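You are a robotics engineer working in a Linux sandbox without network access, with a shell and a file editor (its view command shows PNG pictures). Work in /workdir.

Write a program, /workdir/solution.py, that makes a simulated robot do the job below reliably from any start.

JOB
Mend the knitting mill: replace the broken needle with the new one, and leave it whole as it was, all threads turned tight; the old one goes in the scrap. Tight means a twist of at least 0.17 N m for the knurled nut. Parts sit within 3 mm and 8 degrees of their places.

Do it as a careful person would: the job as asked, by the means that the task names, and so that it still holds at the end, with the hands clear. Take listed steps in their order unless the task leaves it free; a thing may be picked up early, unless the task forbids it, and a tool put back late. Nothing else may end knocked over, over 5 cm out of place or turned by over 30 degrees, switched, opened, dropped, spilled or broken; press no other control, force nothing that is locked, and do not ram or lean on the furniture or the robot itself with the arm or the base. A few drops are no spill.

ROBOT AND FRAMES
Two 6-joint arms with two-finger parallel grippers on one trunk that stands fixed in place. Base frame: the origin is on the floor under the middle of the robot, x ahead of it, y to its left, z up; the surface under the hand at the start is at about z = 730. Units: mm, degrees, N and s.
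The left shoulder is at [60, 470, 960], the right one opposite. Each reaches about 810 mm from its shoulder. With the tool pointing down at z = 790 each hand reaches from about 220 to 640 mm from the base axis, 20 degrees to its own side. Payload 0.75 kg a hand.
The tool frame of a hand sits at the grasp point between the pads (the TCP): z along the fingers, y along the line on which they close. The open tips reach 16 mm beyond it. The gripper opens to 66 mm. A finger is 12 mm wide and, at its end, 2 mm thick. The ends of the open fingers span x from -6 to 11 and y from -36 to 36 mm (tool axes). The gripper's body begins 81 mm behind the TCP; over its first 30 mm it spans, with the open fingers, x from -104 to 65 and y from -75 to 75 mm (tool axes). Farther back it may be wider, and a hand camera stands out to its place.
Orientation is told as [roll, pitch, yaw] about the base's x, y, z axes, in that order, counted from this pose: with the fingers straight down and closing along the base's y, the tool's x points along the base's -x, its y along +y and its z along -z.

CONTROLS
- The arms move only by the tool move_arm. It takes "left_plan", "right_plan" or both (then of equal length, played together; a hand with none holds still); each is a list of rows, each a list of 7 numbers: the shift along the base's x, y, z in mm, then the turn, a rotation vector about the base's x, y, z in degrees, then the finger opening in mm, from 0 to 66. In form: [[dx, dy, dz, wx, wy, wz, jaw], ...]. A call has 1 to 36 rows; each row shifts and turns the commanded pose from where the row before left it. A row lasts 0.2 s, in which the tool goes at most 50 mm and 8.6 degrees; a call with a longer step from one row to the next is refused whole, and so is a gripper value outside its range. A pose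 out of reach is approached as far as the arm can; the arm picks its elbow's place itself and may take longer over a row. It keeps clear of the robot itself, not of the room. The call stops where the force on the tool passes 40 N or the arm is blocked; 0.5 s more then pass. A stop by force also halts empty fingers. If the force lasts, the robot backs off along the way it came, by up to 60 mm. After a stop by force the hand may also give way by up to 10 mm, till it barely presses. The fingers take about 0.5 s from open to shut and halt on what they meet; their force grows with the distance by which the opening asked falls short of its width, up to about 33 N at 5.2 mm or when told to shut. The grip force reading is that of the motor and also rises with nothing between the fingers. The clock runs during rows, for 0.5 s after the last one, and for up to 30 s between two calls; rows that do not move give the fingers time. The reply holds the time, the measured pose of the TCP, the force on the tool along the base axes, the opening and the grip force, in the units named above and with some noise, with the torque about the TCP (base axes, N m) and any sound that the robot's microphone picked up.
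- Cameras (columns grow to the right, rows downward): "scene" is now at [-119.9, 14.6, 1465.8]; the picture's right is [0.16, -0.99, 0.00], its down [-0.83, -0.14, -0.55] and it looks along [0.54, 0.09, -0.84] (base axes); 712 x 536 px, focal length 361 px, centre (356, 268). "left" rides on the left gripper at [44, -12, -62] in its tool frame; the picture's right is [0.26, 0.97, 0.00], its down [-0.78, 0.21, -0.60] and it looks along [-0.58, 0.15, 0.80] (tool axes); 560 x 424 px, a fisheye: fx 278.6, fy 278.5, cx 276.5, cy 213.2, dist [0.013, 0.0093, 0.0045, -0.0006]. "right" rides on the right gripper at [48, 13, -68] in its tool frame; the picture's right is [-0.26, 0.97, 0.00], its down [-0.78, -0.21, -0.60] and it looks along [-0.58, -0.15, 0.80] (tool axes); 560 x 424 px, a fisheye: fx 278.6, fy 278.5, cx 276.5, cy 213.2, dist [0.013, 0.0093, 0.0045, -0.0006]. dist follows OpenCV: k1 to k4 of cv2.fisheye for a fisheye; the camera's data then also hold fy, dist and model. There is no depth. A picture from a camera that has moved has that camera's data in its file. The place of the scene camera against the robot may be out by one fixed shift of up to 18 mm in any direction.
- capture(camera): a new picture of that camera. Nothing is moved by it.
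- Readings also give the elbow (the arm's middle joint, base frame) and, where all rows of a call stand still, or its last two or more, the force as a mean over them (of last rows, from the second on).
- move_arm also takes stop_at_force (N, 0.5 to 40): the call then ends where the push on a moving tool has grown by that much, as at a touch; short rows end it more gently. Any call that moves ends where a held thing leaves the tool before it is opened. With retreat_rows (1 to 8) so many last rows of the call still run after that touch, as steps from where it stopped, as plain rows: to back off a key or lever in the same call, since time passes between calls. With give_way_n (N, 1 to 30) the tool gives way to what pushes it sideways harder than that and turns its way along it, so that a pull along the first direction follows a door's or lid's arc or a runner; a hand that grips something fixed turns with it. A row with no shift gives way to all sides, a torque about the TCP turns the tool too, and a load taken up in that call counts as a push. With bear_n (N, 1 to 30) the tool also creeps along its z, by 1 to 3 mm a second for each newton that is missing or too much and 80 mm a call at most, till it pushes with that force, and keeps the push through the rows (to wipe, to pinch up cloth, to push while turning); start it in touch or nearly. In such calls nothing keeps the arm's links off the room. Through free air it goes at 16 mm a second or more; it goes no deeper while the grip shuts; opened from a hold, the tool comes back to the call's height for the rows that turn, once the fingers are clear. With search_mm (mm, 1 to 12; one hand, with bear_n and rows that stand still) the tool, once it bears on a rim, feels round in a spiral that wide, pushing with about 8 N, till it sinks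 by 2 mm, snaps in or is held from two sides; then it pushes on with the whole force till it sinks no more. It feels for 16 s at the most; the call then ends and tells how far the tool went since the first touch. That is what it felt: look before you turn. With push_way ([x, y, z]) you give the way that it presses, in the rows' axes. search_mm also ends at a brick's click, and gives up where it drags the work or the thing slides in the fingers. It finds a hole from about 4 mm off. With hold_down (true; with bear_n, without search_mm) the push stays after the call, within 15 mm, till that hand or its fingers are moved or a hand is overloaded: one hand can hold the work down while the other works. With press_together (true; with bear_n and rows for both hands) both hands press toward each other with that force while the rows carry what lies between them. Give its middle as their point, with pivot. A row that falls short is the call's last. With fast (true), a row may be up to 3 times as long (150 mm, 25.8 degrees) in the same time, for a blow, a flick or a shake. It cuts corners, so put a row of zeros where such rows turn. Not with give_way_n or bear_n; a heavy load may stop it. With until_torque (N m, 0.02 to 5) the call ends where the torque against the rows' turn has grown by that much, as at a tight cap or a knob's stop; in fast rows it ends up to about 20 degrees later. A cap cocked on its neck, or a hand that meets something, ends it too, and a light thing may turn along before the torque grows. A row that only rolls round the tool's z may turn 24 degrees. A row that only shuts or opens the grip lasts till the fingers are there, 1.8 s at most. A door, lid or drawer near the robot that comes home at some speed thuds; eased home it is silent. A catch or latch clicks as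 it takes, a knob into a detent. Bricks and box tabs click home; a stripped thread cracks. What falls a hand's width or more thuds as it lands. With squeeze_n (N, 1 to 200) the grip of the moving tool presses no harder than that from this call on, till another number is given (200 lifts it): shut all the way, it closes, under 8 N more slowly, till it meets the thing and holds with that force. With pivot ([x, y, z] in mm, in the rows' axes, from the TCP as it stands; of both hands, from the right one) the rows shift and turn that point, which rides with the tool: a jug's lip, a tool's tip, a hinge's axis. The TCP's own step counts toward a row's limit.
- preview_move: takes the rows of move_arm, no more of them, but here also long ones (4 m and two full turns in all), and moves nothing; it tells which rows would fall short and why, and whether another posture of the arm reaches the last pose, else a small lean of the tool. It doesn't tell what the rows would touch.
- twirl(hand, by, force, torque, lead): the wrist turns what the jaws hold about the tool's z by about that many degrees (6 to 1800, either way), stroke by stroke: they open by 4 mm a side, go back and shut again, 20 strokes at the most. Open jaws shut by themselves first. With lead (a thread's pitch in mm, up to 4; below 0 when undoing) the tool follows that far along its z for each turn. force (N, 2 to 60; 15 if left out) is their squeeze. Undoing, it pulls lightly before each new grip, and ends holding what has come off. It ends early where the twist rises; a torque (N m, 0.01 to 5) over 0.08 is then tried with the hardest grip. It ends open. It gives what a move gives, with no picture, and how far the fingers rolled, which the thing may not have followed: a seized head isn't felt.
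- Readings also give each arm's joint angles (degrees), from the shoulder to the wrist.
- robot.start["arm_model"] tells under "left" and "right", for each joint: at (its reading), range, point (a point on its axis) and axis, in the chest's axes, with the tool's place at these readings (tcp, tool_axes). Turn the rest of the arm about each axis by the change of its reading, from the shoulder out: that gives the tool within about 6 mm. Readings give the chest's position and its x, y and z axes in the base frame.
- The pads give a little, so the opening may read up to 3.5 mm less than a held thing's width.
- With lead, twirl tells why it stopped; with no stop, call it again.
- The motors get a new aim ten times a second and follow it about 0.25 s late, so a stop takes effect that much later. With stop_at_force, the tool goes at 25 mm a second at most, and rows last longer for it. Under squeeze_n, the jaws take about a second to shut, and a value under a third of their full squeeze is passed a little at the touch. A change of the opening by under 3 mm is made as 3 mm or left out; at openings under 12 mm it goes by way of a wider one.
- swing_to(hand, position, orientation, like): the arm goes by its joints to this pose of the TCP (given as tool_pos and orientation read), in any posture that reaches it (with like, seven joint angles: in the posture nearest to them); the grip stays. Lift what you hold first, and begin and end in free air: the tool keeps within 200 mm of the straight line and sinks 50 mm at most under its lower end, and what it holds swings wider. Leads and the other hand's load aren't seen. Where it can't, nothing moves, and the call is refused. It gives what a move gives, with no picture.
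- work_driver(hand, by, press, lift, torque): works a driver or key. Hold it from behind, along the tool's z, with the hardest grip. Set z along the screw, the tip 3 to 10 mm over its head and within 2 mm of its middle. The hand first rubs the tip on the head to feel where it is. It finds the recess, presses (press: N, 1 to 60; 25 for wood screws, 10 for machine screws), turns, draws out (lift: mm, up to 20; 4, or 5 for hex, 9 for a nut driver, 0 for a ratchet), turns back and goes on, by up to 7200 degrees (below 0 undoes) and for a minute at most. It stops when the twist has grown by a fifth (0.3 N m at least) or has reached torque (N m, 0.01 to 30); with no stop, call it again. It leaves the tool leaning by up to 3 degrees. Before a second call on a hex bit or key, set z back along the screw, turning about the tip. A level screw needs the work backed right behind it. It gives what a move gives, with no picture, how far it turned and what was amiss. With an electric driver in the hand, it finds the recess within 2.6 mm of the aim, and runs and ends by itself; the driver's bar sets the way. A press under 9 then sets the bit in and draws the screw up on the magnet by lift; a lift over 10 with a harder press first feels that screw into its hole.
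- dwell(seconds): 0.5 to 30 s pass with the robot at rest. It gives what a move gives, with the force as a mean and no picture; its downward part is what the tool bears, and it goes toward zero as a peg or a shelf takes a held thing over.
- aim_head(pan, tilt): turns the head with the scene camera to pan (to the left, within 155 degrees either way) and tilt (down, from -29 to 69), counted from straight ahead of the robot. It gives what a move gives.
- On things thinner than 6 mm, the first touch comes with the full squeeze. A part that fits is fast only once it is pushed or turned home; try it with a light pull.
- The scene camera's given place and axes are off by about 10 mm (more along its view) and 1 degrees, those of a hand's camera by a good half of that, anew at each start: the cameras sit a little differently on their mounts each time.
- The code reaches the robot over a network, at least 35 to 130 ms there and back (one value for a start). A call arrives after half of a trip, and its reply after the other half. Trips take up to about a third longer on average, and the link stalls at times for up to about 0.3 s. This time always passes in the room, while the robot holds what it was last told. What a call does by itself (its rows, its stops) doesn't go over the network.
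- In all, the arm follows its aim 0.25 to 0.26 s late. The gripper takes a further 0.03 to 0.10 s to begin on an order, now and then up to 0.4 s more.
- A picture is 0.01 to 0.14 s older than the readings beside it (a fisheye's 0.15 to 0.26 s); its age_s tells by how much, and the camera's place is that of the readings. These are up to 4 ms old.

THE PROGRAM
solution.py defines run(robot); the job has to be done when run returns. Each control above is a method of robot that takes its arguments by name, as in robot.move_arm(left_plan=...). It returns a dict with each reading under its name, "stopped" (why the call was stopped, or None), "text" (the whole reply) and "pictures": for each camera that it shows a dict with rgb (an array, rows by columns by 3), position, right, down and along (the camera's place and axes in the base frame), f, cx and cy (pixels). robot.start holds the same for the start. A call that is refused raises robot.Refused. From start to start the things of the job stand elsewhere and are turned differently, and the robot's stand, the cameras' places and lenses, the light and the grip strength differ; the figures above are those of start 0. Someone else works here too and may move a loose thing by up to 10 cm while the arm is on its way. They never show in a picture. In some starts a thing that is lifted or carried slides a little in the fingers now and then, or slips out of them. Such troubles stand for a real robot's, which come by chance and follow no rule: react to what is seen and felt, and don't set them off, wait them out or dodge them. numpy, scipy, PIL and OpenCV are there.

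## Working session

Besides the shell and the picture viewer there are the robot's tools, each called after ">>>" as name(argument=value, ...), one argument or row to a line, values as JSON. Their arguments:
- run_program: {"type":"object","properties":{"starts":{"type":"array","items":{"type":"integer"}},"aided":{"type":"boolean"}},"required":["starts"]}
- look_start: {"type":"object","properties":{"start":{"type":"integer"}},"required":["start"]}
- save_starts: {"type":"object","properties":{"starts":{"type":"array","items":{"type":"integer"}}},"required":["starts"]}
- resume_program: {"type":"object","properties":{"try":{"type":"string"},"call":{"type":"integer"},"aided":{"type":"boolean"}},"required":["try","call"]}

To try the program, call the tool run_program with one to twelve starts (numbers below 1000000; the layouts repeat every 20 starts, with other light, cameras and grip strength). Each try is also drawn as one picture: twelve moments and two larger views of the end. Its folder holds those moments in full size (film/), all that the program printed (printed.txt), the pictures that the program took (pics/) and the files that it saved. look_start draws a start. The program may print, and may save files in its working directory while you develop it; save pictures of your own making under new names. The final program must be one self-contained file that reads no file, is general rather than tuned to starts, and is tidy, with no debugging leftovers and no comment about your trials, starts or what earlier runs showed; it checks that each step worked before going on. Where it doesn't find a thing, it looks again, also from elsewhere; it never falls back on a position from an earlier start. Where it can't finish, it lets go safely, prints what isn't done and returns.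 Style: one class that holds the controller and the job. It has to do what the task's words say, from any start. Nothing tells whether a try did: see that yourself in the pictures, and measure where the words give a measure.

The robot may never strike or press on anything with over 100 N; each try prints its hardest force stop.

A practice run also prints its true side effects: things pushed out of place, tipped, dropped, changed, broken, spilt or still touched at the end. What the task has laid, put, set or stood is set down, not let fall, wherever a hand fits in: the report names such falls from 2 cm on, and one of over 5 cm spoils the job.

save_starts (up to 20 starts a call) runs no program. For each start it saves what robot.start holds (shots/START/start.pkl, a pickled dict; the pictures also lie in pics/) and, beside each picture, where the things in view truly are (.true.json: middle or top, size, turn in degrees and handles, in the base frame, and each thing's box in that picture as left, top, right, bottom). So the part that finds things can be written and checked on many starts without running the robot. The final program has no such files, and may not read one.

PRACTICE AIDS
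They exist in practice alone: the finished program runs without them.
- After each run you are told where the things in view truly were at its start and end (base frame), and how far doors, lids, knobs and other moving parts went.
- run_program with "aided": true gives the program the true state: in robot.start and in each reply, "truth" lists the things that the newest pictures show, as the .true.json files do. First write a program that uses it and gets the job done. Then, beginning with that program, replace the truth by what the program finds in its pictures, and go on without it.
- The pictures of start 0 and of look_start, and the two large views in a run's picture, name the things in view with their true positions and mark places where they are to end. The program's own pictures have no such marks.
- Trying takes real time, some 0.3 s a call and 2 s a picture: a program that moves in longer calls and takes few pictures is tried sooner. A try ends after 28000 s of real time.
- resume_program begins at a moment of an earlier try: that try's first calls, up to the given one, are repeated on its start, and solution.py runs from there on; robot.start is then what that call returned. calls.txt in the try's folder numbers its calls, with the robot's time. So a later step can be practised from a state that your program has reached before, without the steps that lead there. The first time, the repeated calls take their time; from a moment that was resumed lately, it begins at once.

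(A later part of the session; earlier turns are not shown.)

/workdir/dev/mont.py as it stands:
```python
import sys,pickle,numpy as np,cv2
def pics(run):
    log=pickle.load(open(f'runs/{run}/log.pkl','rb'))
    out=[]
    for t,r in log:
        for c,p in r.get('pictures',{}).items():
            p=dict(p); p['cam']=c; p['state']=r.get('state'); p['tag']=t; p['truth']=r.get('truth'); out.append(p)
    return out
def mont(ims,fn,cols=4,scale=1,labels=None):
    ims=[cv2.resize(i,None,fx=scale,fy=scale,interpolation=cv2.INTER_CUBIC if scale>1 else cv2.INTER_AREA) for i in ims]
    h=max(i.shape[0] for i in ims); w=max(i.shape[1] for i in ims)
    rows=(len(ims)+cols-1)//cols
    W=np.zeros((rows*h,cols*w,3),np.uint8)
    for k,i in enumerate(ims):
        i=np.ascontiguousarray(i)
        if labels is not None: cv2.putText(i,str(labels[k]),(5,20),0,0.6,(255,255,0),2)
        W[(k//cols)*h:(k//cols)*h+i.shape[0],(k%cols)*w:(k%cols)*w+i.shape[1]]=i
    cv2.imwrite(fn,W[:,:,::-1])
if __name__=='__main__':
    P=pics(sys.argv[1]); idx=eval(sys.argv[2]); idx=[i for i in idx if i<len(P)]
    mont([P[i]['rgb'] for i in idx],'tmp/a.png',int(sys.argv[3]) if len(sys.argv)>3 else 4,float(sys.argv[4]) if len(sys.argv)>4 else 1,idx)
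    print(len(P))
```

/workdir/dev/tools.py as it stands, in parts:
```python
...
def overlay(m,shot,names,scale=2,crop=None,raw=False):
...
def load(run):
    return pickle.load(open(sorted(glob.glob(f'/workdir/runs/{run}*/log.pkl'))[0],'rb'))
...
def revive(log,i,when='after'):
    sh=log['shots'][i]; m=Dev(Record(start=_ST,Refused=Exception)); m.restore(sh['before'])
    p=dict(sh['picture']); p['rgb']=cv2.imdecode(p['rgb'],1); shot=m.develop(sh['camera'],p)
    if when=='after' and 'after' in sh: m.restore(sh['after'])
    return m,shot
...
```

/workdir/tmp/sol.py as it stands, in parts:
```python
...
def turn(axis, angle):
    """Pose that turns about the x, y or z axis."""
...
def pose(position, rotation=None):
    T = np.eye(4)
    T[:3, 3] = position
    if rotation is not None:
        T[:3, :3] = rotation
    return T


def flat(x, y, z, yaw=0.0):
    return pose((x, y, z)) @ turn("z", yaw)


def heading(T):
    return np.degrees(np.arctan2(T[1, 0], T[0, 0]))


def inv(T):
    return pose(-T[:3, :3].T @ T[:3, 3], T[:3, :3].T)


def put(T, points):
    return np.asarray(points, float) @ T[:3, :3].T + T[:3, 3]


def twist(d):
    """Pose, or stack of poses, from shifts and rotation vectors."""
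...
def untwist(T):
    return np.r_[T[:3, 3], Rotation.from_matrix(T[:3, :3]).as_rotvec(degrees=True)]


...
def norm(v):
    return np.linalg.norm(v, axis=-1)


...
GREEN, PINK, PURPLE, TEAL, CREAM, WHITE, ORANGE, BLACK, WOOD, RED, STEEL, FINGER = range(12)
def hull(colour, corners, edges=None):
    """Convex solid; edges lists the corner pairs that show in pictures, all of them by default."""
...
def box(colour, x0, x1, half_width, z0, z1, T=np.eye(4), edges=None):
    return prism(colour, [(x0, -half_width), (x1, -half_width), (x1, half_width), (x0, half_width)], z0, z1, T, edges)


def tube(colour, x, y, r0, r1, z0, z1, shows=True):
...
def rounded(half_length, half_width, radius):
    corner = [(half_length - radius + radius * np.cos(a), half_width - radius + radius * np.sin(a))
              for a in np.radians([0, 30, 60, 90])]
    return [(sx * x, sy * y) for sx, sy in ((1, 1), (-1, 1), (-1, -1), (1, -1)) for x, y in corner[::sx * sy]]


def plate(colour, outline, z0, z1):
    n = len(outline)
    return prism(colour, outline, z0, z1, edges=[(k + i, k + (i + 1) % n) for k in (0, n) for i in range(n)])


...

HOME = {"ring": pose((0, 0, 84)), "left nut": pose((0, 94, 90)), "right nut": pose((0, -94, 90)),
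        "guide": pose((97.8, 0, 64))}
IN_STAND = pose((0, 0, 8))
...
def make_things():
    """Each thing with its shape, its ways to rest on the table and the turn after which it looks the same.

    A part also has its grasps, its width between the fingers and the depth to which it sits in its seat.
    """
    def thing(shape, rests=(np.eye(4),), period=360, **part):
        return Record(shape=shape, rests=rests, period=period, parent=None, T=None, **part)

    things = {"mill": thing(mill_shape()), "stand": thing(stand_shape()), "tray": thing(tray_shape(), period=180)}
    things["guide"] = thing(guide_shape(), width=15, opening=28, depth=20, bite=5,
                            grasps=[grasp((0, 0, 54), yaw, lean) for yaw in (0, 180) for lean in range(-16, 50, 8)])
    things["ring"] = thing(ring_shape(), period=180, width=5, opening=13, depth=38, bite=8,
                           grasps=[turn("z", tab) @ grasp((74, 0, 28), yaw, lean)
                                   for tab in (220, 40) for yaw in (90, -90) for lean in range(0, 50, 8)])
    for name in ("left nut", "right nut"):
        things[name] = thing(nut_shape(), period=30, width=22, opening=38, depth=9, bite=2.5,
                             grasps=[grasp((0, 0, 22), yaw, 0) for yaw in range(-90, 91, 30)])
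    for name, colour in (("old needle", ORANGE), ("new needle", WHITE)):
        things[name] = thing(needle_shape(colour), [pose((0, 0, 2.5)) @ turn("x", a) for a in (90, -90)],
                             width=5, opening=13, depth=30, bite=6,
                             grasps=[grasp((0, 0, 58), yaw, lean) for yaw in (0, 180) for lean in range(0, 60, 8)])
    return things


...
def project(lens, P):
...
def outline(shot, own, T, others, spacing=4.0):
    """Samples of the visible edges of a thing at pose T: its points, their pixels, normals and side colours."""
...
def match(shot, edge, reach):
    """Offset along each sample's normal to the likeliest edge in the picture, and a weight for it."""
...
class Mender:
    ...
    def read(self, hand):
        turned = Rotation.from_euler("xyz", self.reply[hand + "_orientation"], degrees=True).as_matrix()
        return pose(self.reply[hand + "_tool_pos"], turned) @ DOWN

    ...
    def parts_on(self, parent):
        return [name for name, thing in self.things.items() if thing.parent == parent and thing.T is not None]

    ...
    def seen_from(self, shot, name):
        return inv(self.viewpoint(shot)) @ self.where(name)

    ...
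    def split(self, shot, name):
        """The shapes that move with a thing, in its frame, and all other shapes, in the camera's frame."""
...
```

View /workdir/tmp/a.png

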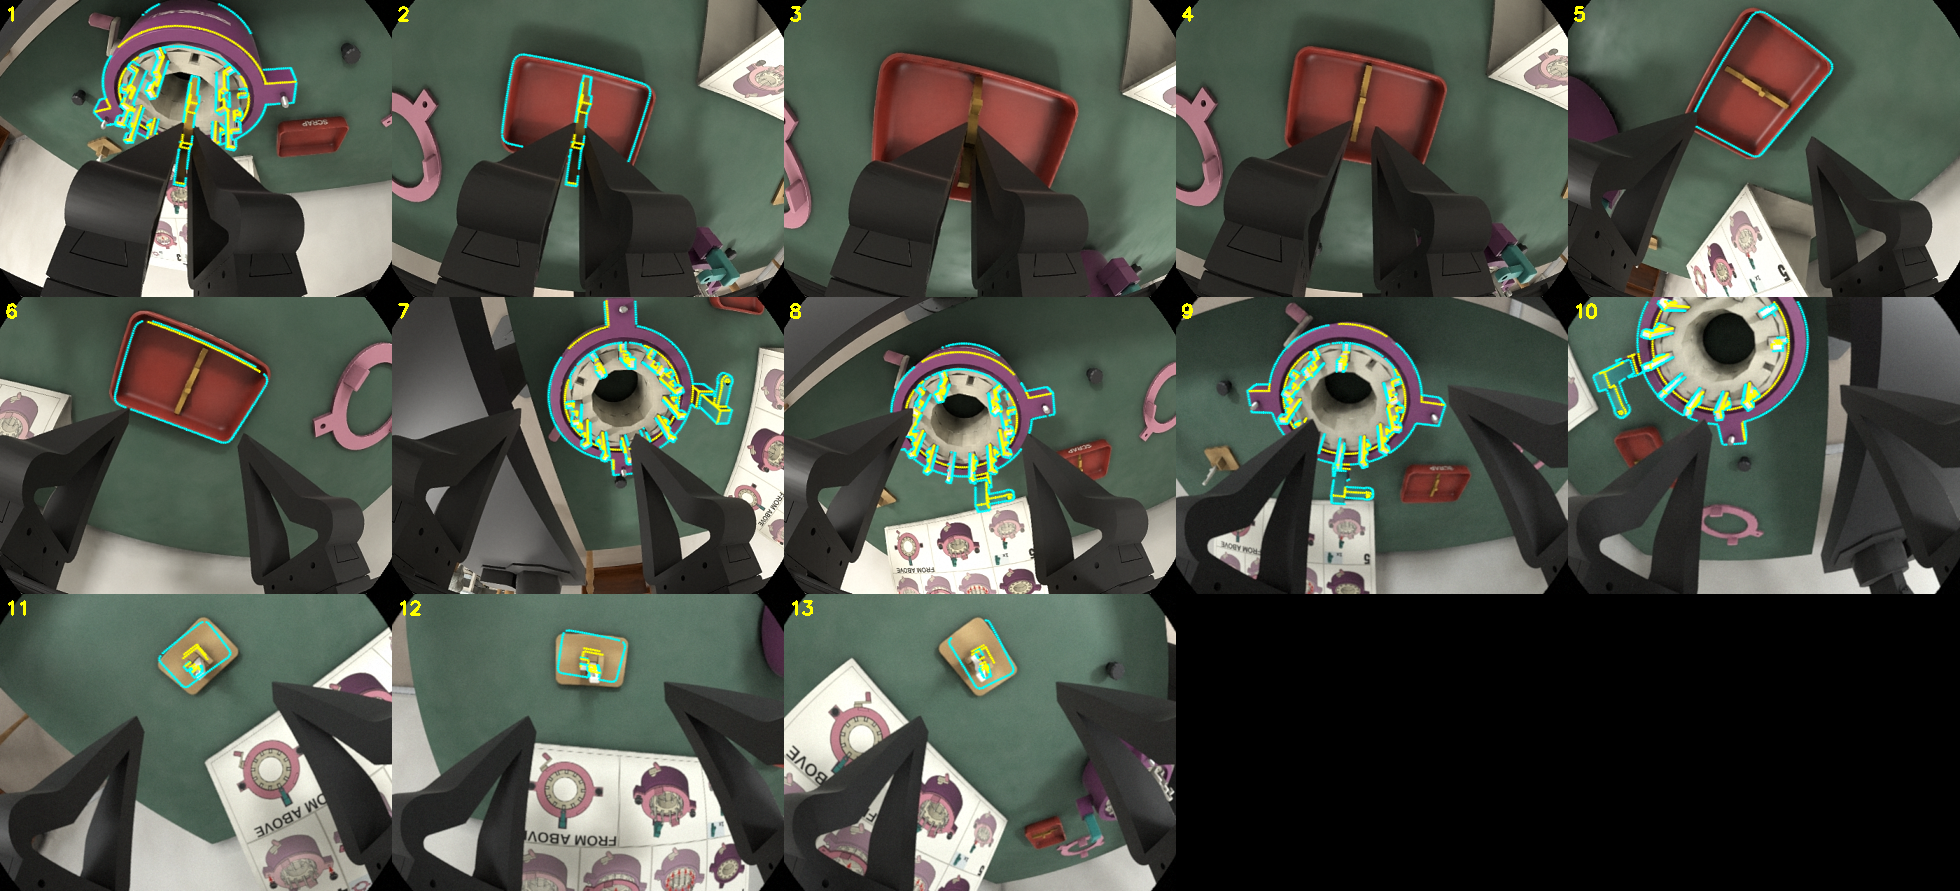

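```bash
cd /workdir && cat > dev/z.py <<'E'
from tools import *
# z.py "[(run,idx,thing,point,half_mm),...]" cols size [overlay]
ims=[]; logs={}
for run,i,n,p,half in eval(sys.argv[1]):
    log=logs.setdefault(run,None) or load(run); logs[run]=log
    m,shot=revive(log,i); C=put(m.seen_from(shot,n),p); c=project(shot.lens,C); S=int(sys.argv[3]); sc=S/(2*half*shot.lens['f']/norm(C))
    im=overlay(m,shot,[n] if len(sys.argv)>4 else [],sc,raw=True)
    ims.append(cv2.getRectSubPix(im,(S,S),tuple(float(x) for x in (c+.5)*sc-.5)))
mont(ims,'tmp/a.png',int(sys.argv[2]),1,list(range(len(ims))))
E
python dev/z.py "[('026',1,'mill',(-43,25,76),28),('026',8,'mill',(-43,25,76),28),('026',9,'mill',(-43,25,76),28),('026',1,'mill',(0,94,90),22),('026',11,'stand',(0,0,35),50),('026',12,'stand',(0,0,35),50),('026',13,'stand',(0,0,35),50),('026',2,'old needle',(0,0,40),40),('026',5,'tray',(0,0,10),75),('026',3,'tray',(0,0,10),75),('025',1,'left nut',(0,0,10),22),('025',2,'left nut',(0,0,10),22)]" 4 480
```

```text
(no output)
```

View /workdir/tmp/a.png

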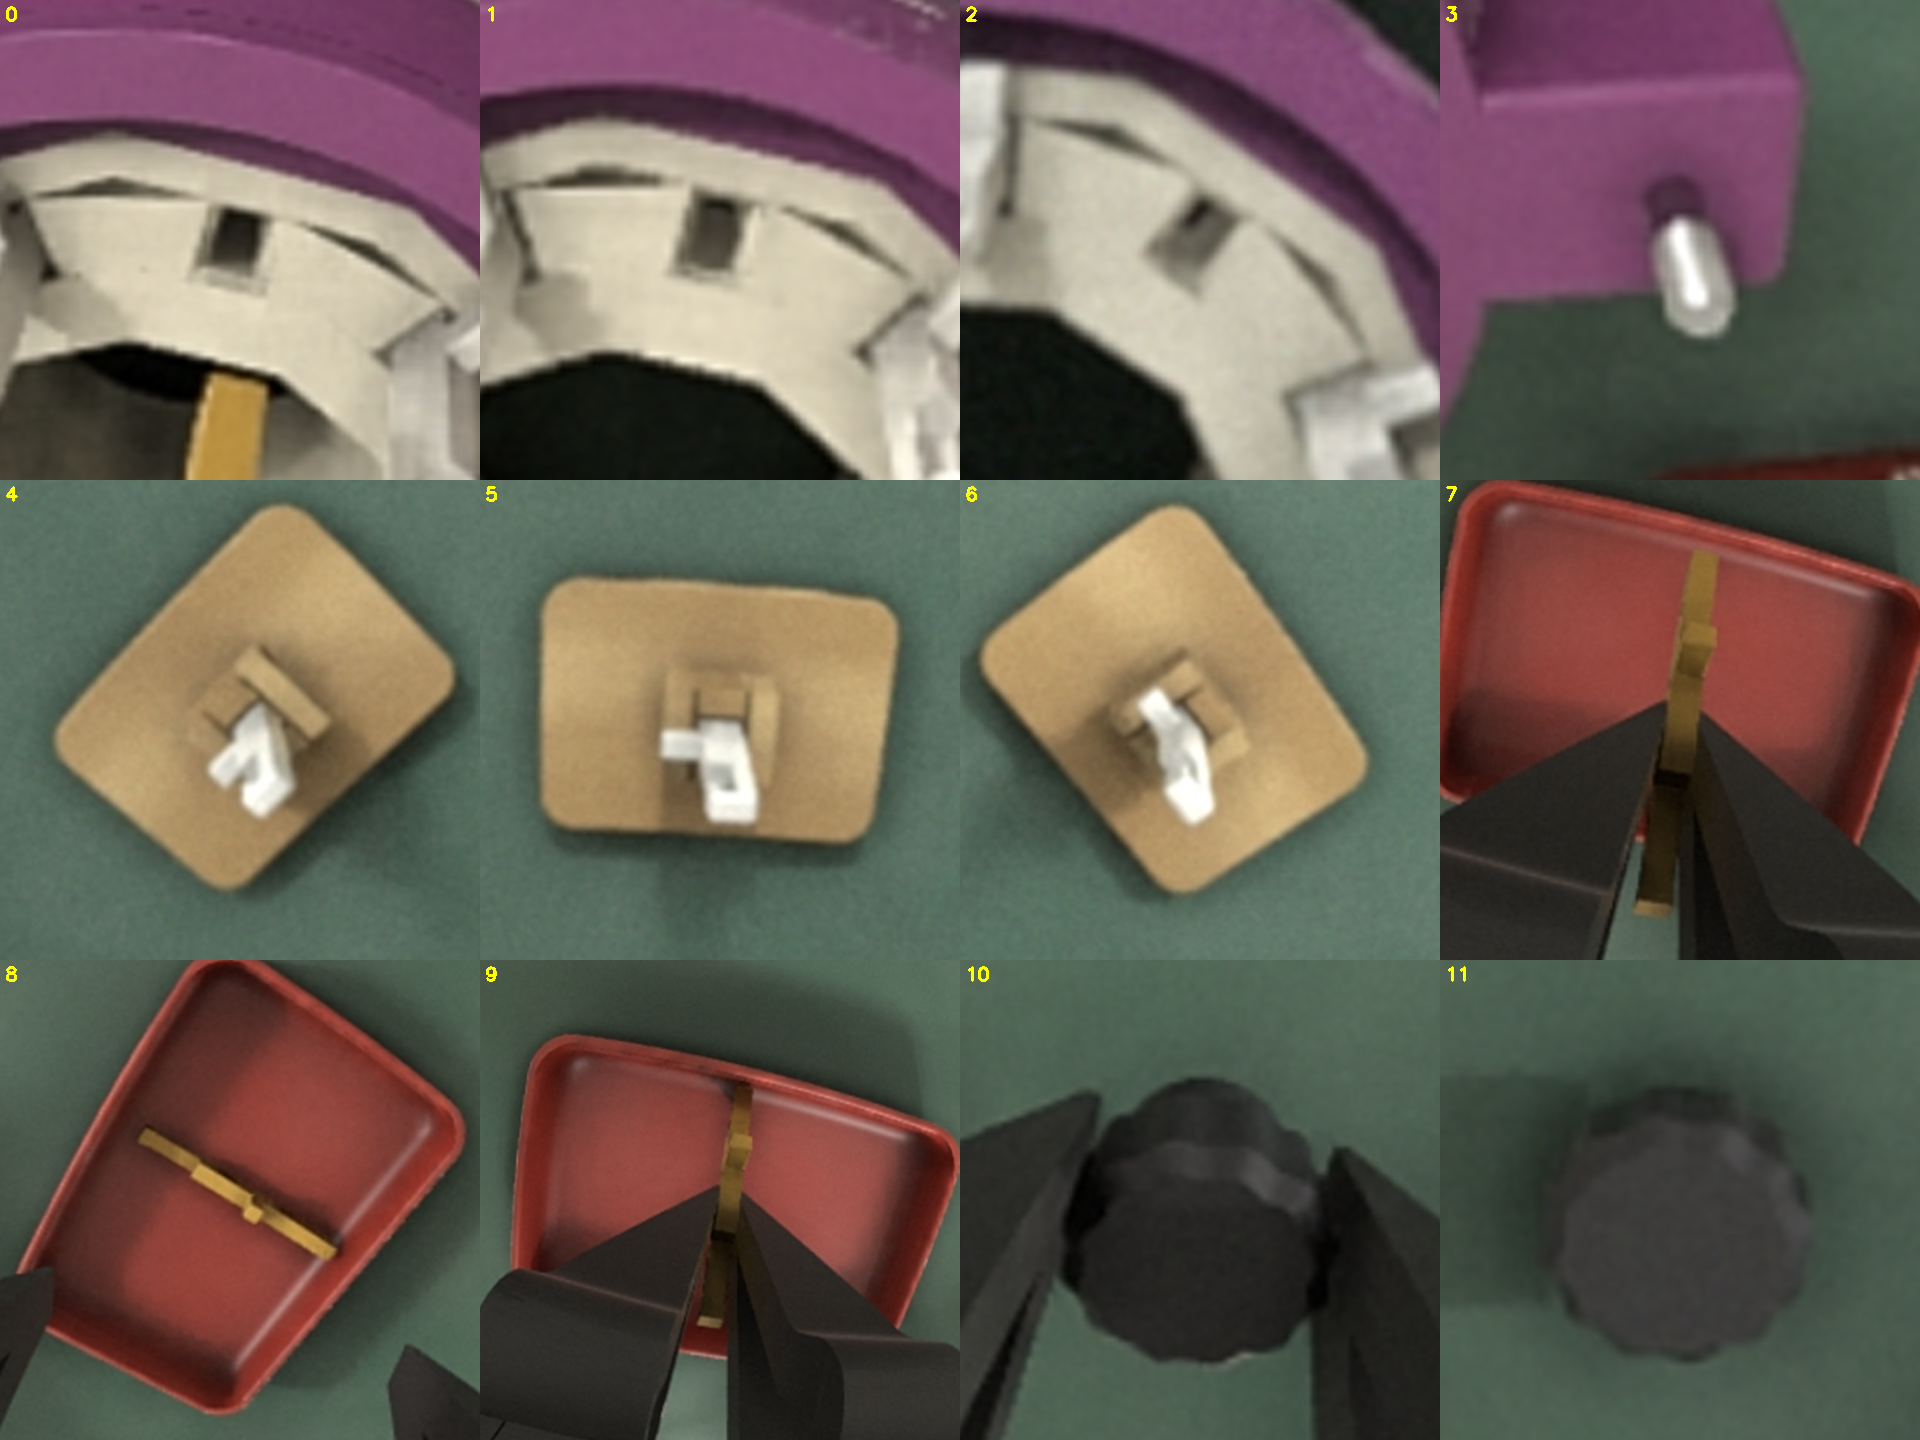

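```bash
cd /workdir && cat > dev/fit.py <<'E'
from tools import *
import sol
g=dict(n_x0=-4,n_x1=4,n_w=2.5,n_sh=52.4,n_st=-.7,n_bx=12,n_b0=26,n_b1=32,n_hx=3.7,n_h0=64,n_top=72,slot_r=50,slot_z=50,
 m_r0=63,m_r1=80,m_z0=9,m_z1=84,c_r0=33,c_r1=58,c_z=76,k_x0=87.3,k_x1=109,k_w=10.6,k_z0=58,k_z1=84,l_x=106,l_w=13,l_z0=64,s_r=3,s_z=99,
 r_r0=56.3,r_r1=80,r_h=6,r_lx=106,r_lw=13,r_t0=71.5,r_t1=76.6,r_tw=13.5,r_tz=28,r_a=40,
 u_r=11.5,u_z0=11.5,u_z1=20,u_f=7.5,
 g_w=7.5,g_z=21,g_top=62,g_p=6,g_ax=-34,g_aw=5.7,g_a0=46,g_a1=53.5,g_e0=2.7,g_e1=6.9,g_x=97.8,
 d_l=36,d_w=28,d_r=6,d_h=8,d_bx=9,d_bw=8,d_bz=28,d_nz=8,d_nx=0,t_l=63,t_w=43,t_r=10,t_h=24)
if os.path.exists('tmp/g.json'): g.update(json.load(open('tmp/g.json')))
def needle(g,c):
    G=Record(**g); s=[box(c,G.n_x0,G.n_x1,G.n_w,0,G.n_sh),box(c,G.n_x0,G.n_st,G.n_w,G.n_sh,G.n_top),box(c,G.n_x1,G.n_bx,G.n_w,G.n_b0,G.n_b1)]
    return s+([box(c,G.n_st,G.n_hx,G.n_w,G.n_h0,G.n_top)] if c==WHITE else [])
def shapes(g,k):
    G=Record(**g); S={}
    m=[tube(PURPLE,0,0,G.m_r0,G.m_r1,G.m_z0,G.m_z1),tube(CREAM,0,0,G.c_r0,G.c_r1,10,G.c_z,False),box(PURPLE,G.k_x0,G.k_x1,G.k_w,G.k_z0,G.k_z1)]
    for side in (-1,1): m+=[box(PURPLE,75,G.l_x,G.l_w,G.l_z0,G.m_z1,turn('z',90*side)),tube(STEEL,0,94*side,0,G.s_r,84,G.s_z,False)]
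    nd=needle(g,WHITE)
    S['mill']=m+[hull(WHITE,put(turn('z',30*j)@pose((G.slot_r,0,G.slot_z)),s.corners)) for j in range(12) if j!=k for s in nd]
    S['ring']=[tube(PINK,0,0,G.r_r0,G.r_r1,0,G.r_h)]+[box(PINK,75,G.r_lx,G.r_lw,0,G.r_h,turn('z',a)) for a in (90,270)]+[box(PINK,G.r_t0,G.r_t1,G.r_tw,G.r_h,G.r_tz,turn('z',a+G.r_a)) for a in (0,180)]
    S['left nut']=S['right nut']=[tube(BLACK,0,0,0,G.u_r,G.u_z0,G.u_z1),tube(BLACK,0,0,0,G.u_f,0,G.u_z0)]
    S['guide']=[box(TEAL,-G.g_w,G.g_w,G.g_w,G.g_z,G.g_top),box(TEAL,-G.g_p,G.g_p,G.g_p,0,G.g_z),box(TEAL,G.g_ax,-G.g_w,G.g_aw,G.g_a0,G.g_a1),tube(TEAL,G.g_ax,0,G.g_e0,G.g_e1,G.g_a0,G.g_a1)]
    S['old needle']=needle(g,ORANGE); S['new needle']=nd
    S['stand']=[plate(WOOD,rounded(G.d_l,G.d_w,G.d_r),0,G.d_h),box(WOOD,-G.d_bx,G.d_bx,G.d_bw,G.d_h,G.d_bz)]
    S['tray']=[plate(RED,rounded(G.t_l,G.t_w,G.t_r),0,G.t_h)]
    return S
def own_of(m,name,g,S):
    own=[(S[name],np.eye(4))]
    for p in m.parts_on(name):
        T=m.things[p].T.copy()
        if p=='guide': T[0,3]=g['g_x']
        if p=='new needle' and name=='stand': T=pose((g['d_nx'],0,g['d_nz']))
        if p=='old needle': T=turn('z',heading(T))@pose((g['slot_r'],0,g['slot_z']))
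        own.append((S[p],T))
    return own
def all_lines(own,T):
    eye,lines=inv(T)[:3,3],[]
    for solids,inner in own:
        for s in solids:
            lines.append(put(inner,s.lines))
            if s.planes is None and len(s.lines):
                v=(put(inv(inner),eye)-s.centre)[:2]; a=np.arctan2(v[1],v[0])+np.array([-1,1])*np.arccos(min(1,s.r1/norm(v)))
                lines.append(put(inner,[[(*xy,s.z0),(*xy,s.z1)] for xy in s.centre[:2]+s.r1*np.c_[np.cos(a),np.sin(a)]]))
    return np.concatenate(lines)
def load_views(spec):
    V=[]; logs={}
    for run,idx,name in spec:
        if run not in logs: logs[run]=load(run)
        for i in idx:
            m,shot=revive(logs[run],i); V.append(Record(m=m,shot=shot,name=name,T=m.seen_from(shot,name),prior=m.seen_from(shot,name),tag=(run,i),k=round(heading(m.slot)/30)%12))
    return V
def bundle(V,free,reach,sig=(1.5,1.5,1.5,.7,.7,.7)):
    n=len(free); N=n+6*len(V); rows=[]; cache={}
    def S_(k,key=None):
        if (k,key) not in cache:
            gg={**g,key:g[key]+.02} if key else g; cache[k,key]=(gg,shapes(gg,k))
        return cache[k,key]
    for j,v in enumerate(V):
        gg,S=S_(v.k)
        for nm in S: v.m.things[nm].shape=S[nm]
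        own=own_of(v.m,v.name,gg,S); others=v.m.split(v.shot,v.name)[1]; e=outline(v.shot,own,v.T,others,3.); v.e=e
        off,w=match(v.shot,e,reach); L=all_lines(own,v.T); d=L[:,1]-L[:,0]
        t=(((e.points[:,None]-L[:,0])*d).sum(-1)/(d*d).sum(-1)).clip(0,1); i=norm(e.points[:,None]-L[:,0]-t[...,None]*d).argmin(1); t=t[np.arange(len(i)),i][:,None]
        px=lambda T,P:((project(v.shot.lens,put(T,P))-e.pixels)*e.normal).sum(1)
        J=[]
        for key in free:
            L2=all_lines(own_of(v.m,v.name,*S_(v.k,key)),v.T); J.append(px(v.T,L2[i,0]*(1-t)+L2[i,1]*t)/.02)
        J+=[px(v.T@D,e.points)/1e-3 for D in twist(1e-3*np.eye(6))]
        rows.append((np.r_[np.arange(n),n+6*j+np.arange(6)],np.array(J).T,off,w))
    d=np.zeros(N)
    for it in range(4):
        H=np.zeros((N,N)); b=np.zeros(N); H[:n,:n]=np.eye(n)/1.**2; allr=[]
        for j,v in enumerate(V):
            s=slice(n+6*j,n+6*j+6); W=np.diag(1/np.array(getattr(v,'sig',sig))**2); H[s,s]+=W; b[s]-=W@untwist(inv(v.prior)@v.T)
        for i,J,r,w in rows:
            rr=r-J@d[i]; ww=w/(1+(rr/(reach*.4))**2)**2; H[np.ix_(i,i)]+=J.T@(J*ww[:,None]); b[i]+=J.T@(ww*r); allr.append(rr[w>.3])
        d=np.linalg.solve(H,b)
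    for k,key in enumerate(free): g[key]=round(float(g[key]+d[k]),2)
    for j,v in enumerate(V): v.T=v.T@twist(d[n+6*j:n+6*j+6])
    sd=np.sqrt(np.diag(np.linalg.inv(H)))[:n]; allr=np.concatenate(allr)
    print('reach',reach,len(allr),'median',np.median(np.abs(allr)).round(3)); json.dump(g,open('tmp/g.json','w'))
    return {k:(g[k],round(float(s),2)) for k,s in zip(free,sd)}
def pics(V,cols,size=480,half=None):
    ims=[]
    for v in V:
        p=v.e.pixels; c=(p.min(0)+p.max(0))/2; sc=size/(np.ptp(p,axis=0).max()*1.15)
        im=cv2.resize(v.shot.lens['rgb'],None,fx=sc,fy=sc,interpolation=cv2.INTER_CUBIC)
        for q,a,b in zip((p+.5)*sc-.5,v.e.a,v.e.b): cv2.circle(im,(int(q[0]*16),int(q[1]*16)),14,(0,255,255) if a!=b else (255,255,0),-1,cv2.LINE_AA,4)
        ims.append(cv2.getRectSubPix(im,(size,size),tuple(float(x) for x in (c+.5)*sc-.5)))
    mont(ims,'tmp/a.png',cols,1,list(range(len(ims))))
keys=lambda *p:[k for k in g if k.startswith(p)]
E
cat > dev/f1.py <<'E'
from fit import *
V=load_views([('025',[0,3,4,11,14,15,18,19,20,21,22,23],'mill'),('026',[0,1,7,8,9,10],'mill'),('024',[0,2,3,4],'mill'),('023',[0,1,2,3],'mill'),('022',[3,4,5,6],'mill'),
 ('025',[15,16,17],'ring'),('023',[2,3],'guide'),('022',[9,10],'guide'),('024',[0,1],'guide'),('025',[0,1,2],'left nut'),('025',[11,12,13],'right nut'),('026',[1,2],'old needle')])
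free=[k for k in keys('n_','slot','m_','c_r1','k_','l_','r_','u_','g_') if k not in ('n_top','r_r1','g_top','slot_z','m_z1')]
for r in (3,2.5,2.5,2): o=bundle(V,free,r)
print(o)
pics([V[i] for i in (1,5,7,13,22,30,32,33,35,36,39,45)],4)
E
time python dev/f1.py
```

```text
Traceback (most recent call last):
  File "/workdir/dev/f1.py", line 2, in <module>
    V=load_views([('025',[0,3,4,11,14,15,18,19,20,21,22,23],'mill'),('026',[0,1,7,8,9,10],'mill'),('024',[0,2,3,4],'mill'),('023',[0,1,2,3],'mill'),('022',[3,4,5,6],'mill'),
  File "/workdir/dev/fit.py", line 49, in load_views
    m,shot=revive(logs[run],i); V.append(Record(m=m,shot=shot,name=name,T=m.seen_from(shot,name),prior=m.seen_from(shot,name),tag=(run,i),k=round(heading(m.slot)/30)%12))
                                                                                                                                                  ~~~~~~~^^^^^^^^
  File "/workdir/tmp/sol.py", line 46, in heading
    return np.degrees(np.arctan2(T[1, 0], T[0, 0]))
                                 ~^^^^^^
TypeError: 'NoneType' object is not subscriptable

real	0m2.433s
user	0m2.383s
sys	0m0.220s
```

View /workdir/tmp/a.png

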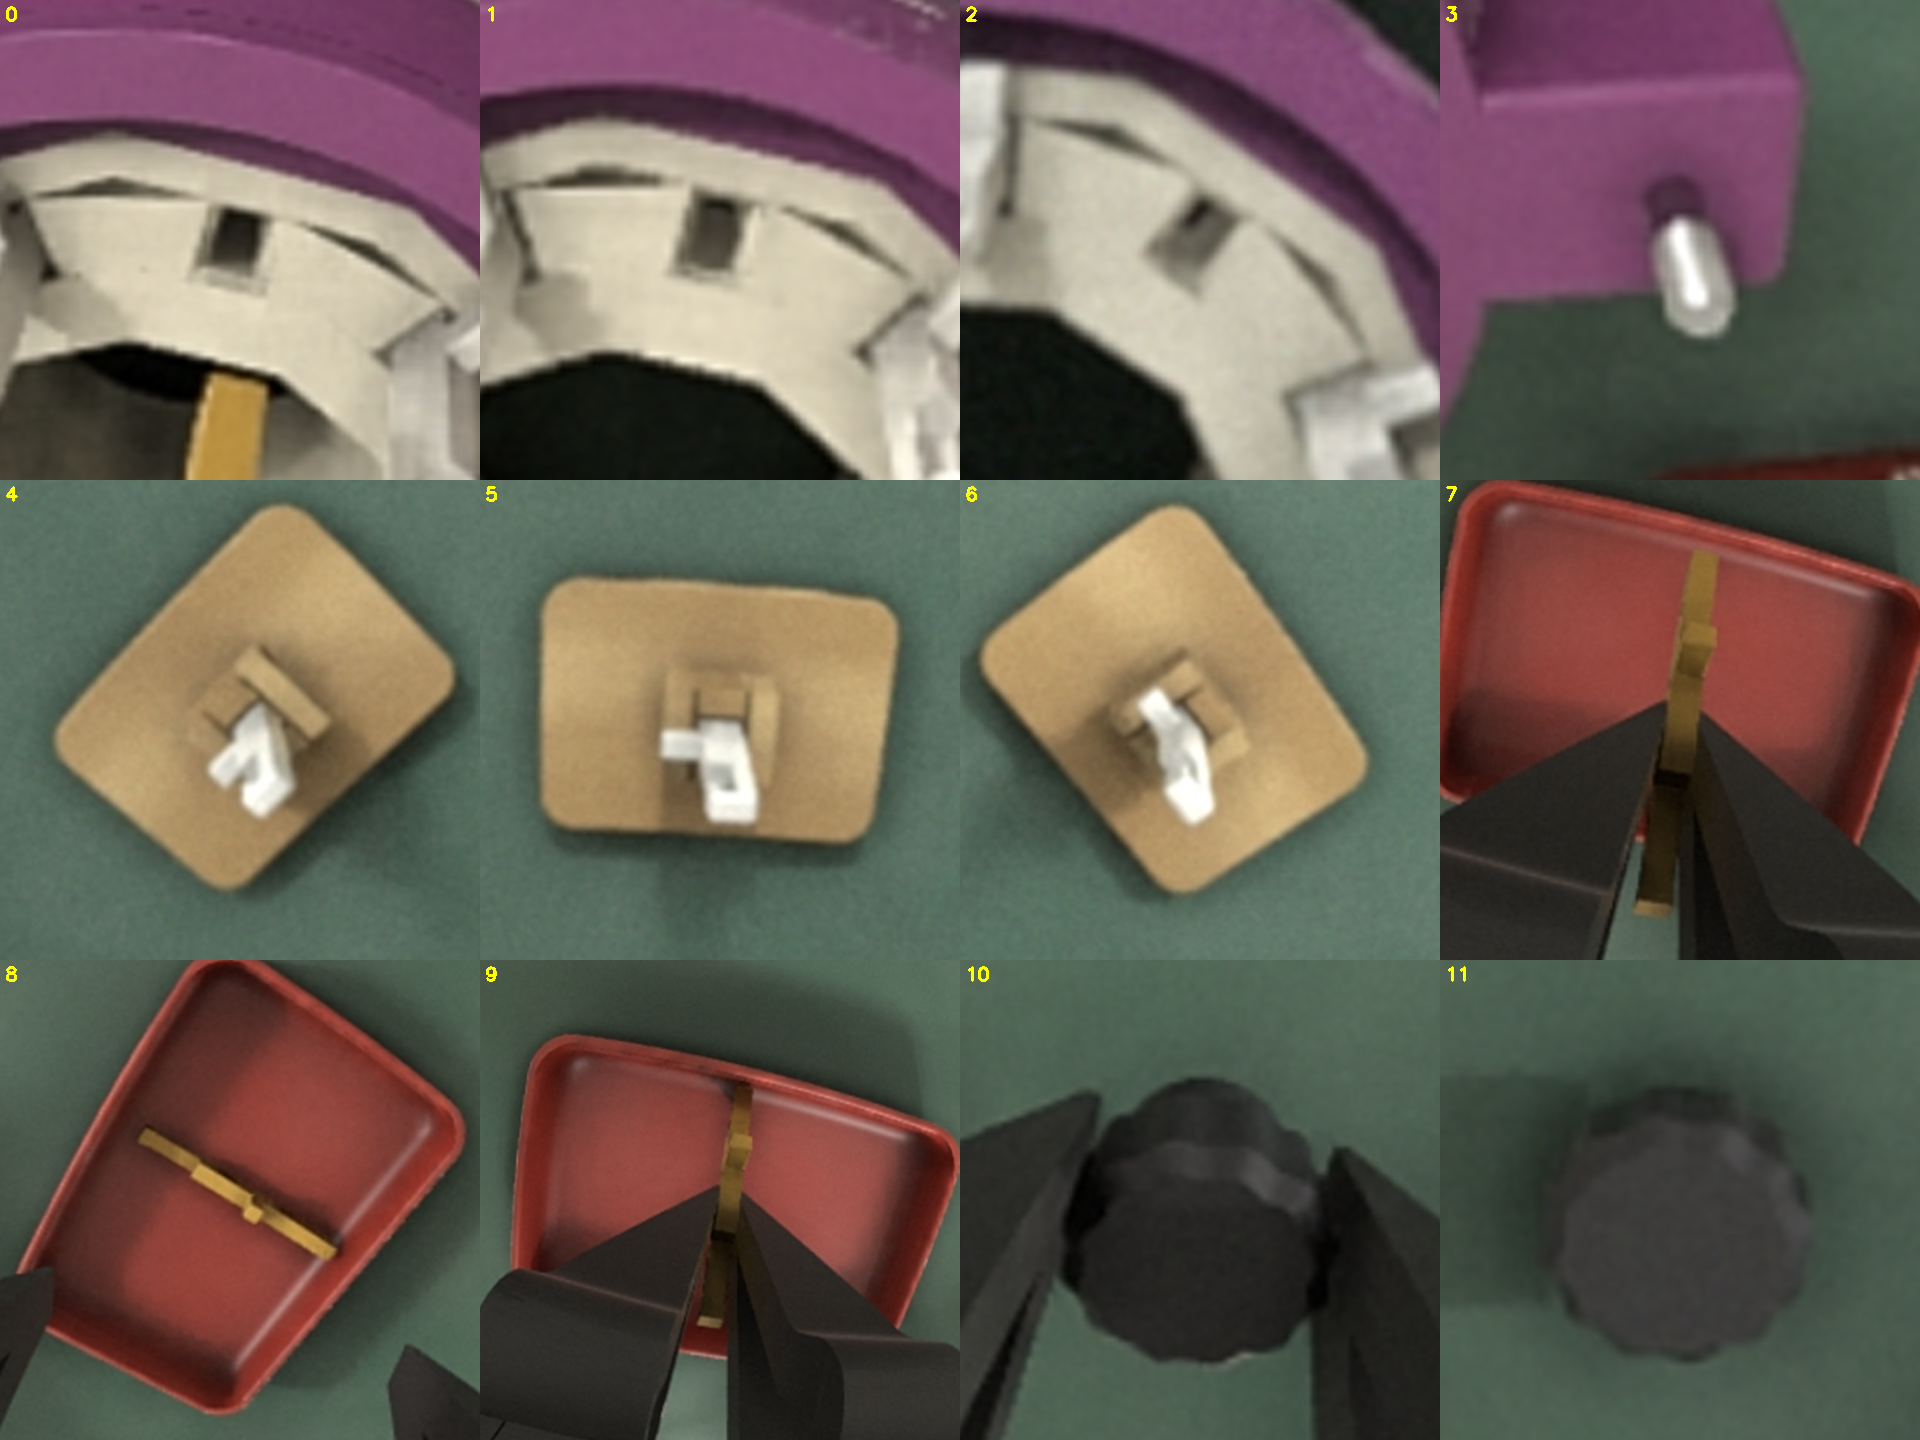

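```bash
cd /workdir && sed -i 's/k=round(heading(m.slot)\/30)%12))/k=None if m.slot is None else round(heading(m.slot)\/30)%12))/' dev/fit.py && time python dev/f1.py
```

```text
reach 3 21137 median 0.326
reach 2.5 20665 median 0.281
reach 2.5 20767 median 0.282
reach 2 20162 median 0.264
{'n_x0': (-3.74, 0.39), 'n_x1': (4.33, 0.39), 'n_w': (2.42, 0.01), 'n_sh': (52.36, 0.08), 'n_st': (-0.59, 0.39), 'n_bx': (12.13, 0.4), 'n_b0': (29.21, 0.22), 'n_b1': (33.47, 0.13), 'n_hx': (3.77, 0.39), 'n_h0': (64.16, 0.14), 'slot_r': (49.73, 0.39), 'm_r0': (63.16, 0.13), 'm_r1': (78.21, 0.06), 'm_z0': (8.45, 0.99), 'c_r1': (58.0, 1.0), 'k_x0': (87.27, 0.23), 'k_x1': (108.94, 0.16), 'k_w': (10.81, 0.13), 'k_z0': (58.02, 0.92), 'k_z1': (84.46, 0.28), 'l_x': (105.6, 0.12), 'l_w': (12.7, 0.08), 'l_z0': (63.16, 0.28), 'r_r0': (56.56, 0.03), 'r_h': (6.1, 0.06), 'r_lx': (106.01, 0.09), 'r_lw': (12.96, 0.04), 'r_t0': (71.27, 0.06), 'r_t1': (76.87, 0.06), 'r_tw': (13.6, 0.05), 'r_tz': (27.41, 0.09), 'r_a': (39.99, 0.04), 'u_r': (11.48, 0.08), 'u_z0': (11.11, 0.33), 'u_z1': (19.53, 0.2), 'u_f': (7.49, 0.12), 'g_w': (7.62, 0.03), 'g_z': (20.44, 0.47), 'g_p': (6.16, 0.1), 'g_ax': (-33.94, 0.1), 'g_aw': (5.74, 0.04), 'g_a0': (47.84, 0.12), 'g_a1': (54.89, 0.11), 'g_e0': (2.64, 0.11), 'g_e1': (7.05, 0.05), 'g_x': (98.14, 0.08)}
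real	0m29.764s
user	0m29.204s
sys	0m2.179s
```

View /workdir/tmp/a.png

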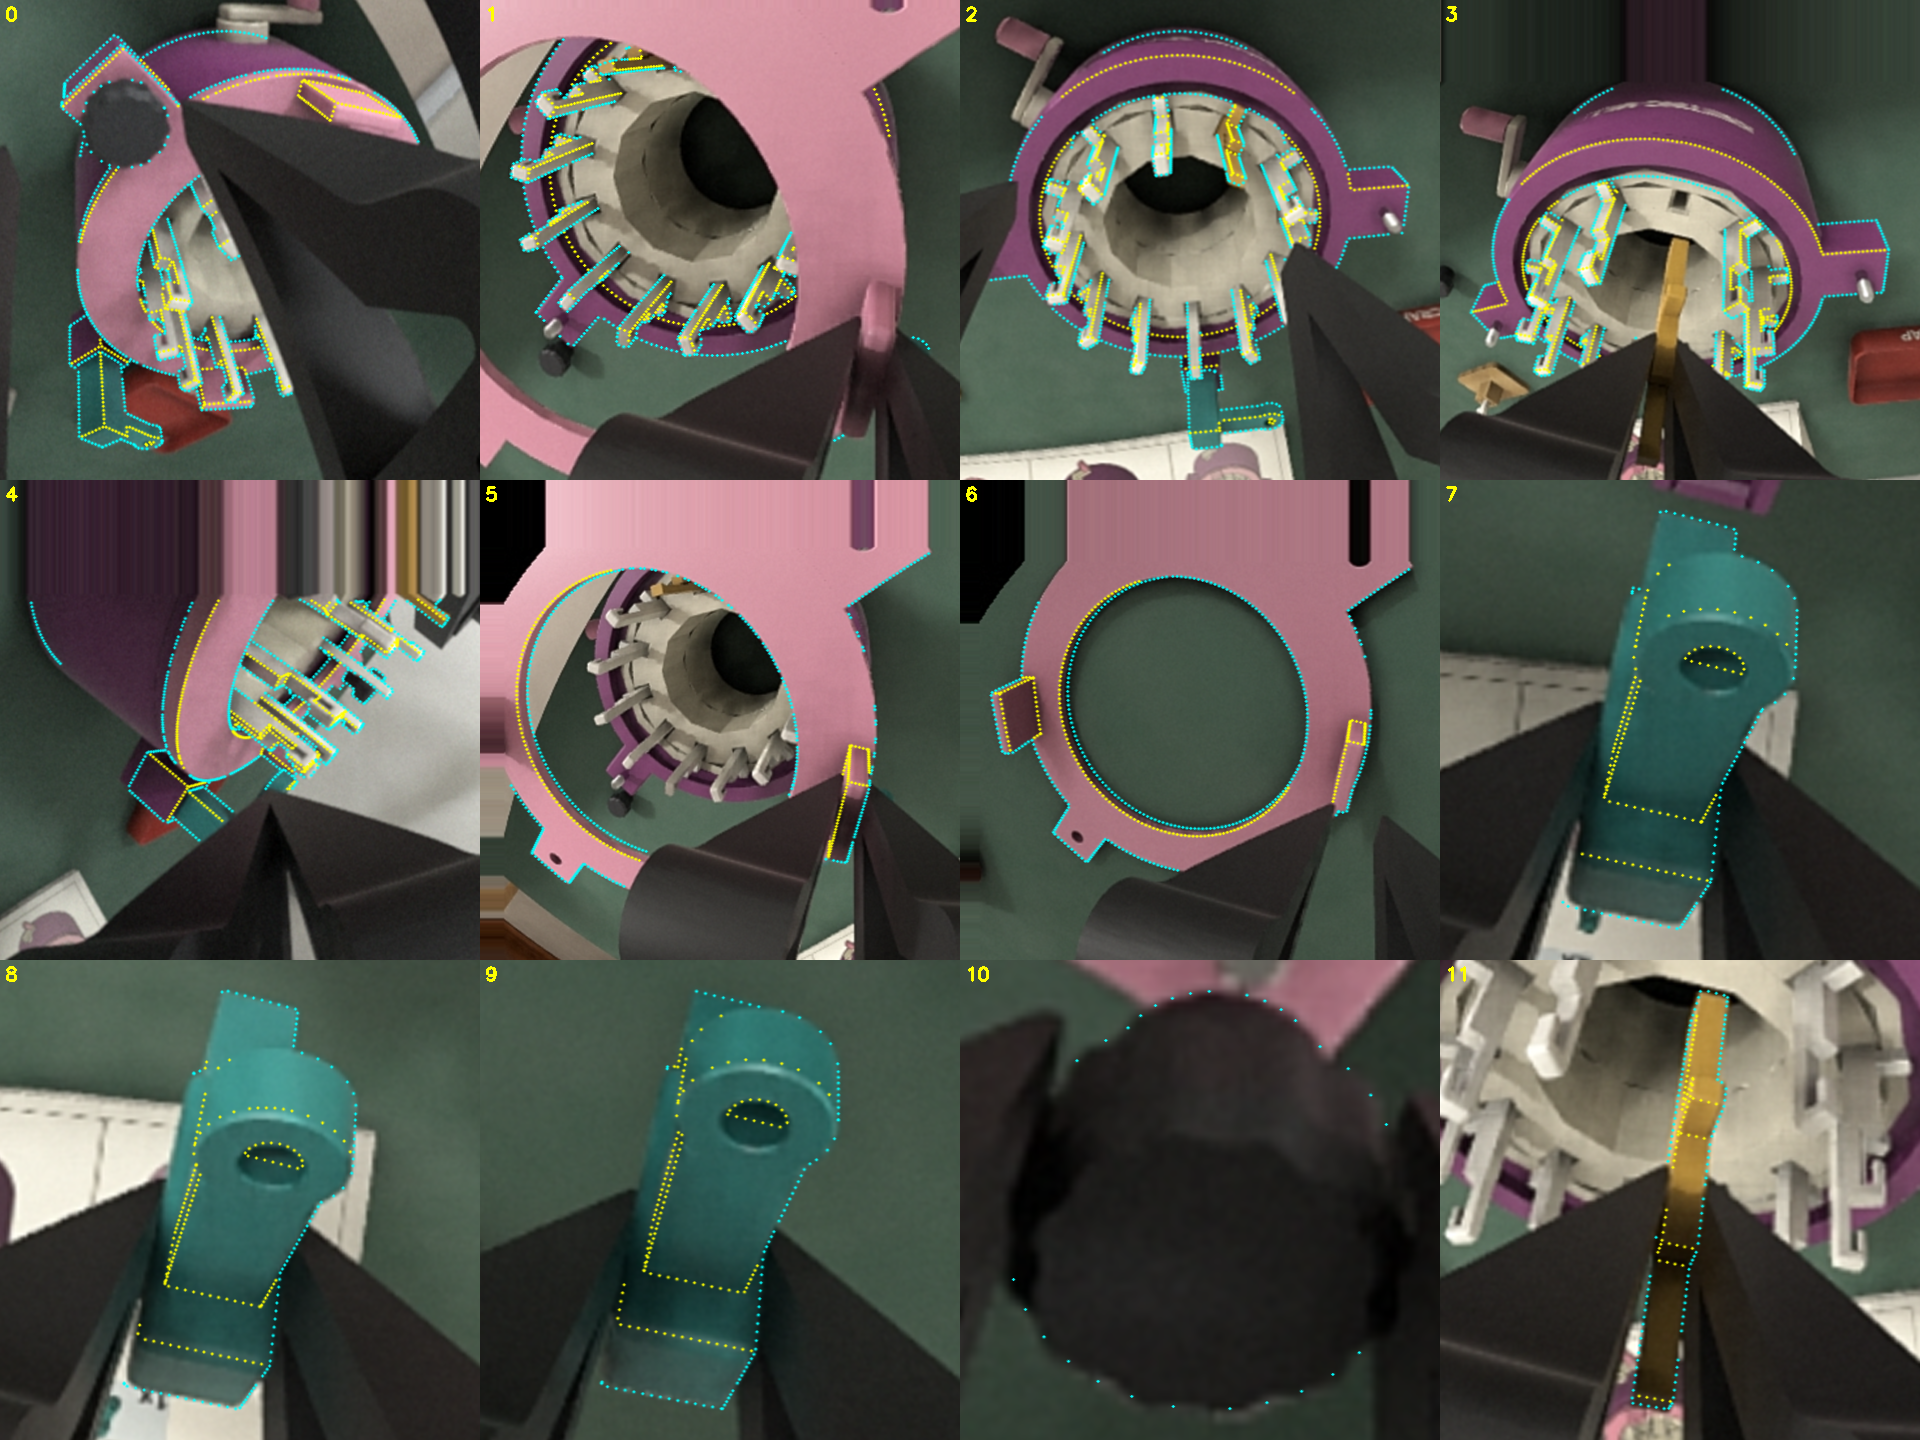

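```bash
cd /workdir && python - <<'E'
import json
s=open('dev/fit.py').read()
s=s.replace("tube(CREAM,0,0,G.c_r0,G.c_r1,10,G.c_z,False)","plate(CREAM,[put(turn('z',a),(G.c_r1,0,0))[:2] for a in range(15,360,30)],10,G.c_z)")
open('dev/fit.py','w').write(s)
g=json.load(open('tmp/g.json')); g.update(m_r0=67,c_r1=63,c_z=78,slot_r=50,n_x0=-4,n_x1=4,n_st=-.85,n_bx=11.9,n_hx=3.5,n_b0=28); json.dump(g,open('tmp/g.json','w'))
s=open('dev/f1.py').read().replace("'c_r1',","'c_r1','c_z',").replace("('n_top',","('n_top','slot_r',").replace("pics([V[i] for i in (1,5,7,13,22,30,32,33,35,36,39,45)],4)","""
W=load_views([('026',[11,12,13],'stand'),('026',[2,3,4,5,6],'tray')])
for v in W:
    v.m.things['new needle'].parent,v.m.things['new needle'].T='stand',IN_STAND
    v.sig=(8,8,.7,.5,.5,5)
    if v.name=='stand': v.T=v.prior=v.m.seen_from(v.shot,'stand')@inv(v.m.things['stand'].T)@flat(473.5-4*np.cos(np.radians(-82)),-269-4*np.sin(np.radians(-82))-1,730,-82)
for r in (12,8,5,3,2.5,2): o=bundle(W,keys('d_','t_'),r)
print(o)
for v in W: print(untwist(inv(v.prior)@v.T))
pics([V[i] for i in (6,7,13,17)]+W,4)""")
open('dev/f1.py','w').write(s)
E
time python dev/f1.py
```

```text
reach 3 22227 median 0.295
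reach 2.5 21963 median 0.282
reach 2.5 21859 median 0.281
reach 2 21245 median 0.26
{'n_x0': (-4.01, 0.03), 'n_x1': (4.05, 0.04), 'n_w': (2.42, 0.01), 'n_sh': (52.34, 0.08), 'n_st': (-0.84, 0.05), 'n_bx': (11.88, 0.09), 'n_b0': (29.31, 0.18), 'n_b1': (33.45, 0.11), 'n_hx': (3.51, 0.04), 'n_h0': (64.15, 0.13), 'm_r0': (68.04, 0.08), 'm_r1': (78.23, 0.06), 'm_z0': (8.29, 0.99), 'c_r1': (63.47, 0.09), 'c_z': (78.33, 0.19), 'k_x0': (87.27, 0.22), 'k_x1': (108.95, 0.17), 'k_w': (10.8, 0.13), 'k_z0': (58.17, 0.91), 'k_z1': (84.41, 0.28), 'l_x': (105.66, 0.12), 'l_w': (12.7, 0.08), 'l_z0': (63.15, 0.27), 'r_r0': (56.6, 0.03), 'r_h': (6.08, 0.06), 'r_lx': (106.04, 0.09), 'r_lw': (12.97, 0.04), 'r_t0': (71.28, 0.06), 'r_t1': (76.88, 0.06), 'r_tw': (13.61, 0.05), 'r_tz': (27.37, 0.09), 'r_a': (39.99, 0.04), 'u_r': (11.5, 0.08), 'u_z0': (11.02, 0.33), 'u_z1': (19.52, 0.19), 'u_f': (7.5, 0.12), 'g_w': (7.62, 0.03), 'g_z': (20.27, 0.41), 'g_p': (6.2, 0.09), 'g_ax': (-33.94, 0.1), 'g_aw': (5.65, 0.04), 'g_a0': (47.8, 0.12), 'g_a1': (55.0, 0.11), 'g_e0': (2.74, 0.11), 'g_e1': (7.02, 0.05), 'g_x': (98.15, 0.07)}
reach 12 1436 median 0.257
reach 8 1473 median 0.15
reach 5 1472 median 0.125
reach 3 1437 median 0.11
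reach 2.5 1377 median 0.104
reach 2 1377 median 0.099
{'d_l': (40.19, 0.18), 'd_w': (30.2, 0.16), 'd_r': (8.07, 0.38), 'd_h': (6.65, 0.84), 'd_bx': (6.1, 0.34), 'd_bw': (9.89, 0.45), 'd_bz': (28.58, 0.97), 'd_nz': (6.44, 0.75), 'd_nx': (-0.22, 0.25), 't_l': (63.38, 0.37), 't_w': (43.84, 0.26), 't_r': (11.22, 0.22), 't_h': (27.08, 0.84)}
[-4.52 -2.1   0.05  0.    0.14 -0.08]
[-4.51 -1.52 -0.15  0.18  0.15  0.05]
[-4.73 -1.36  0.09  0.34 -0.02  0.03]
[-3.    3.21  0.21  0.07 -0.07 -0.04]
[-3.38  3.37 -0.53  0.24 -0.09 -0.14]
[-3.03  3.15  0.03  0.13 -0.01 -0.1 ]
[-1.67  5.05  0.21  0.23  0.02 -0.05]
[-3.77  5.77 -0.05  0.11  0.07 -0.01]
real	0m31.554s
user	0m32.151s
sys	0m1.959s
```

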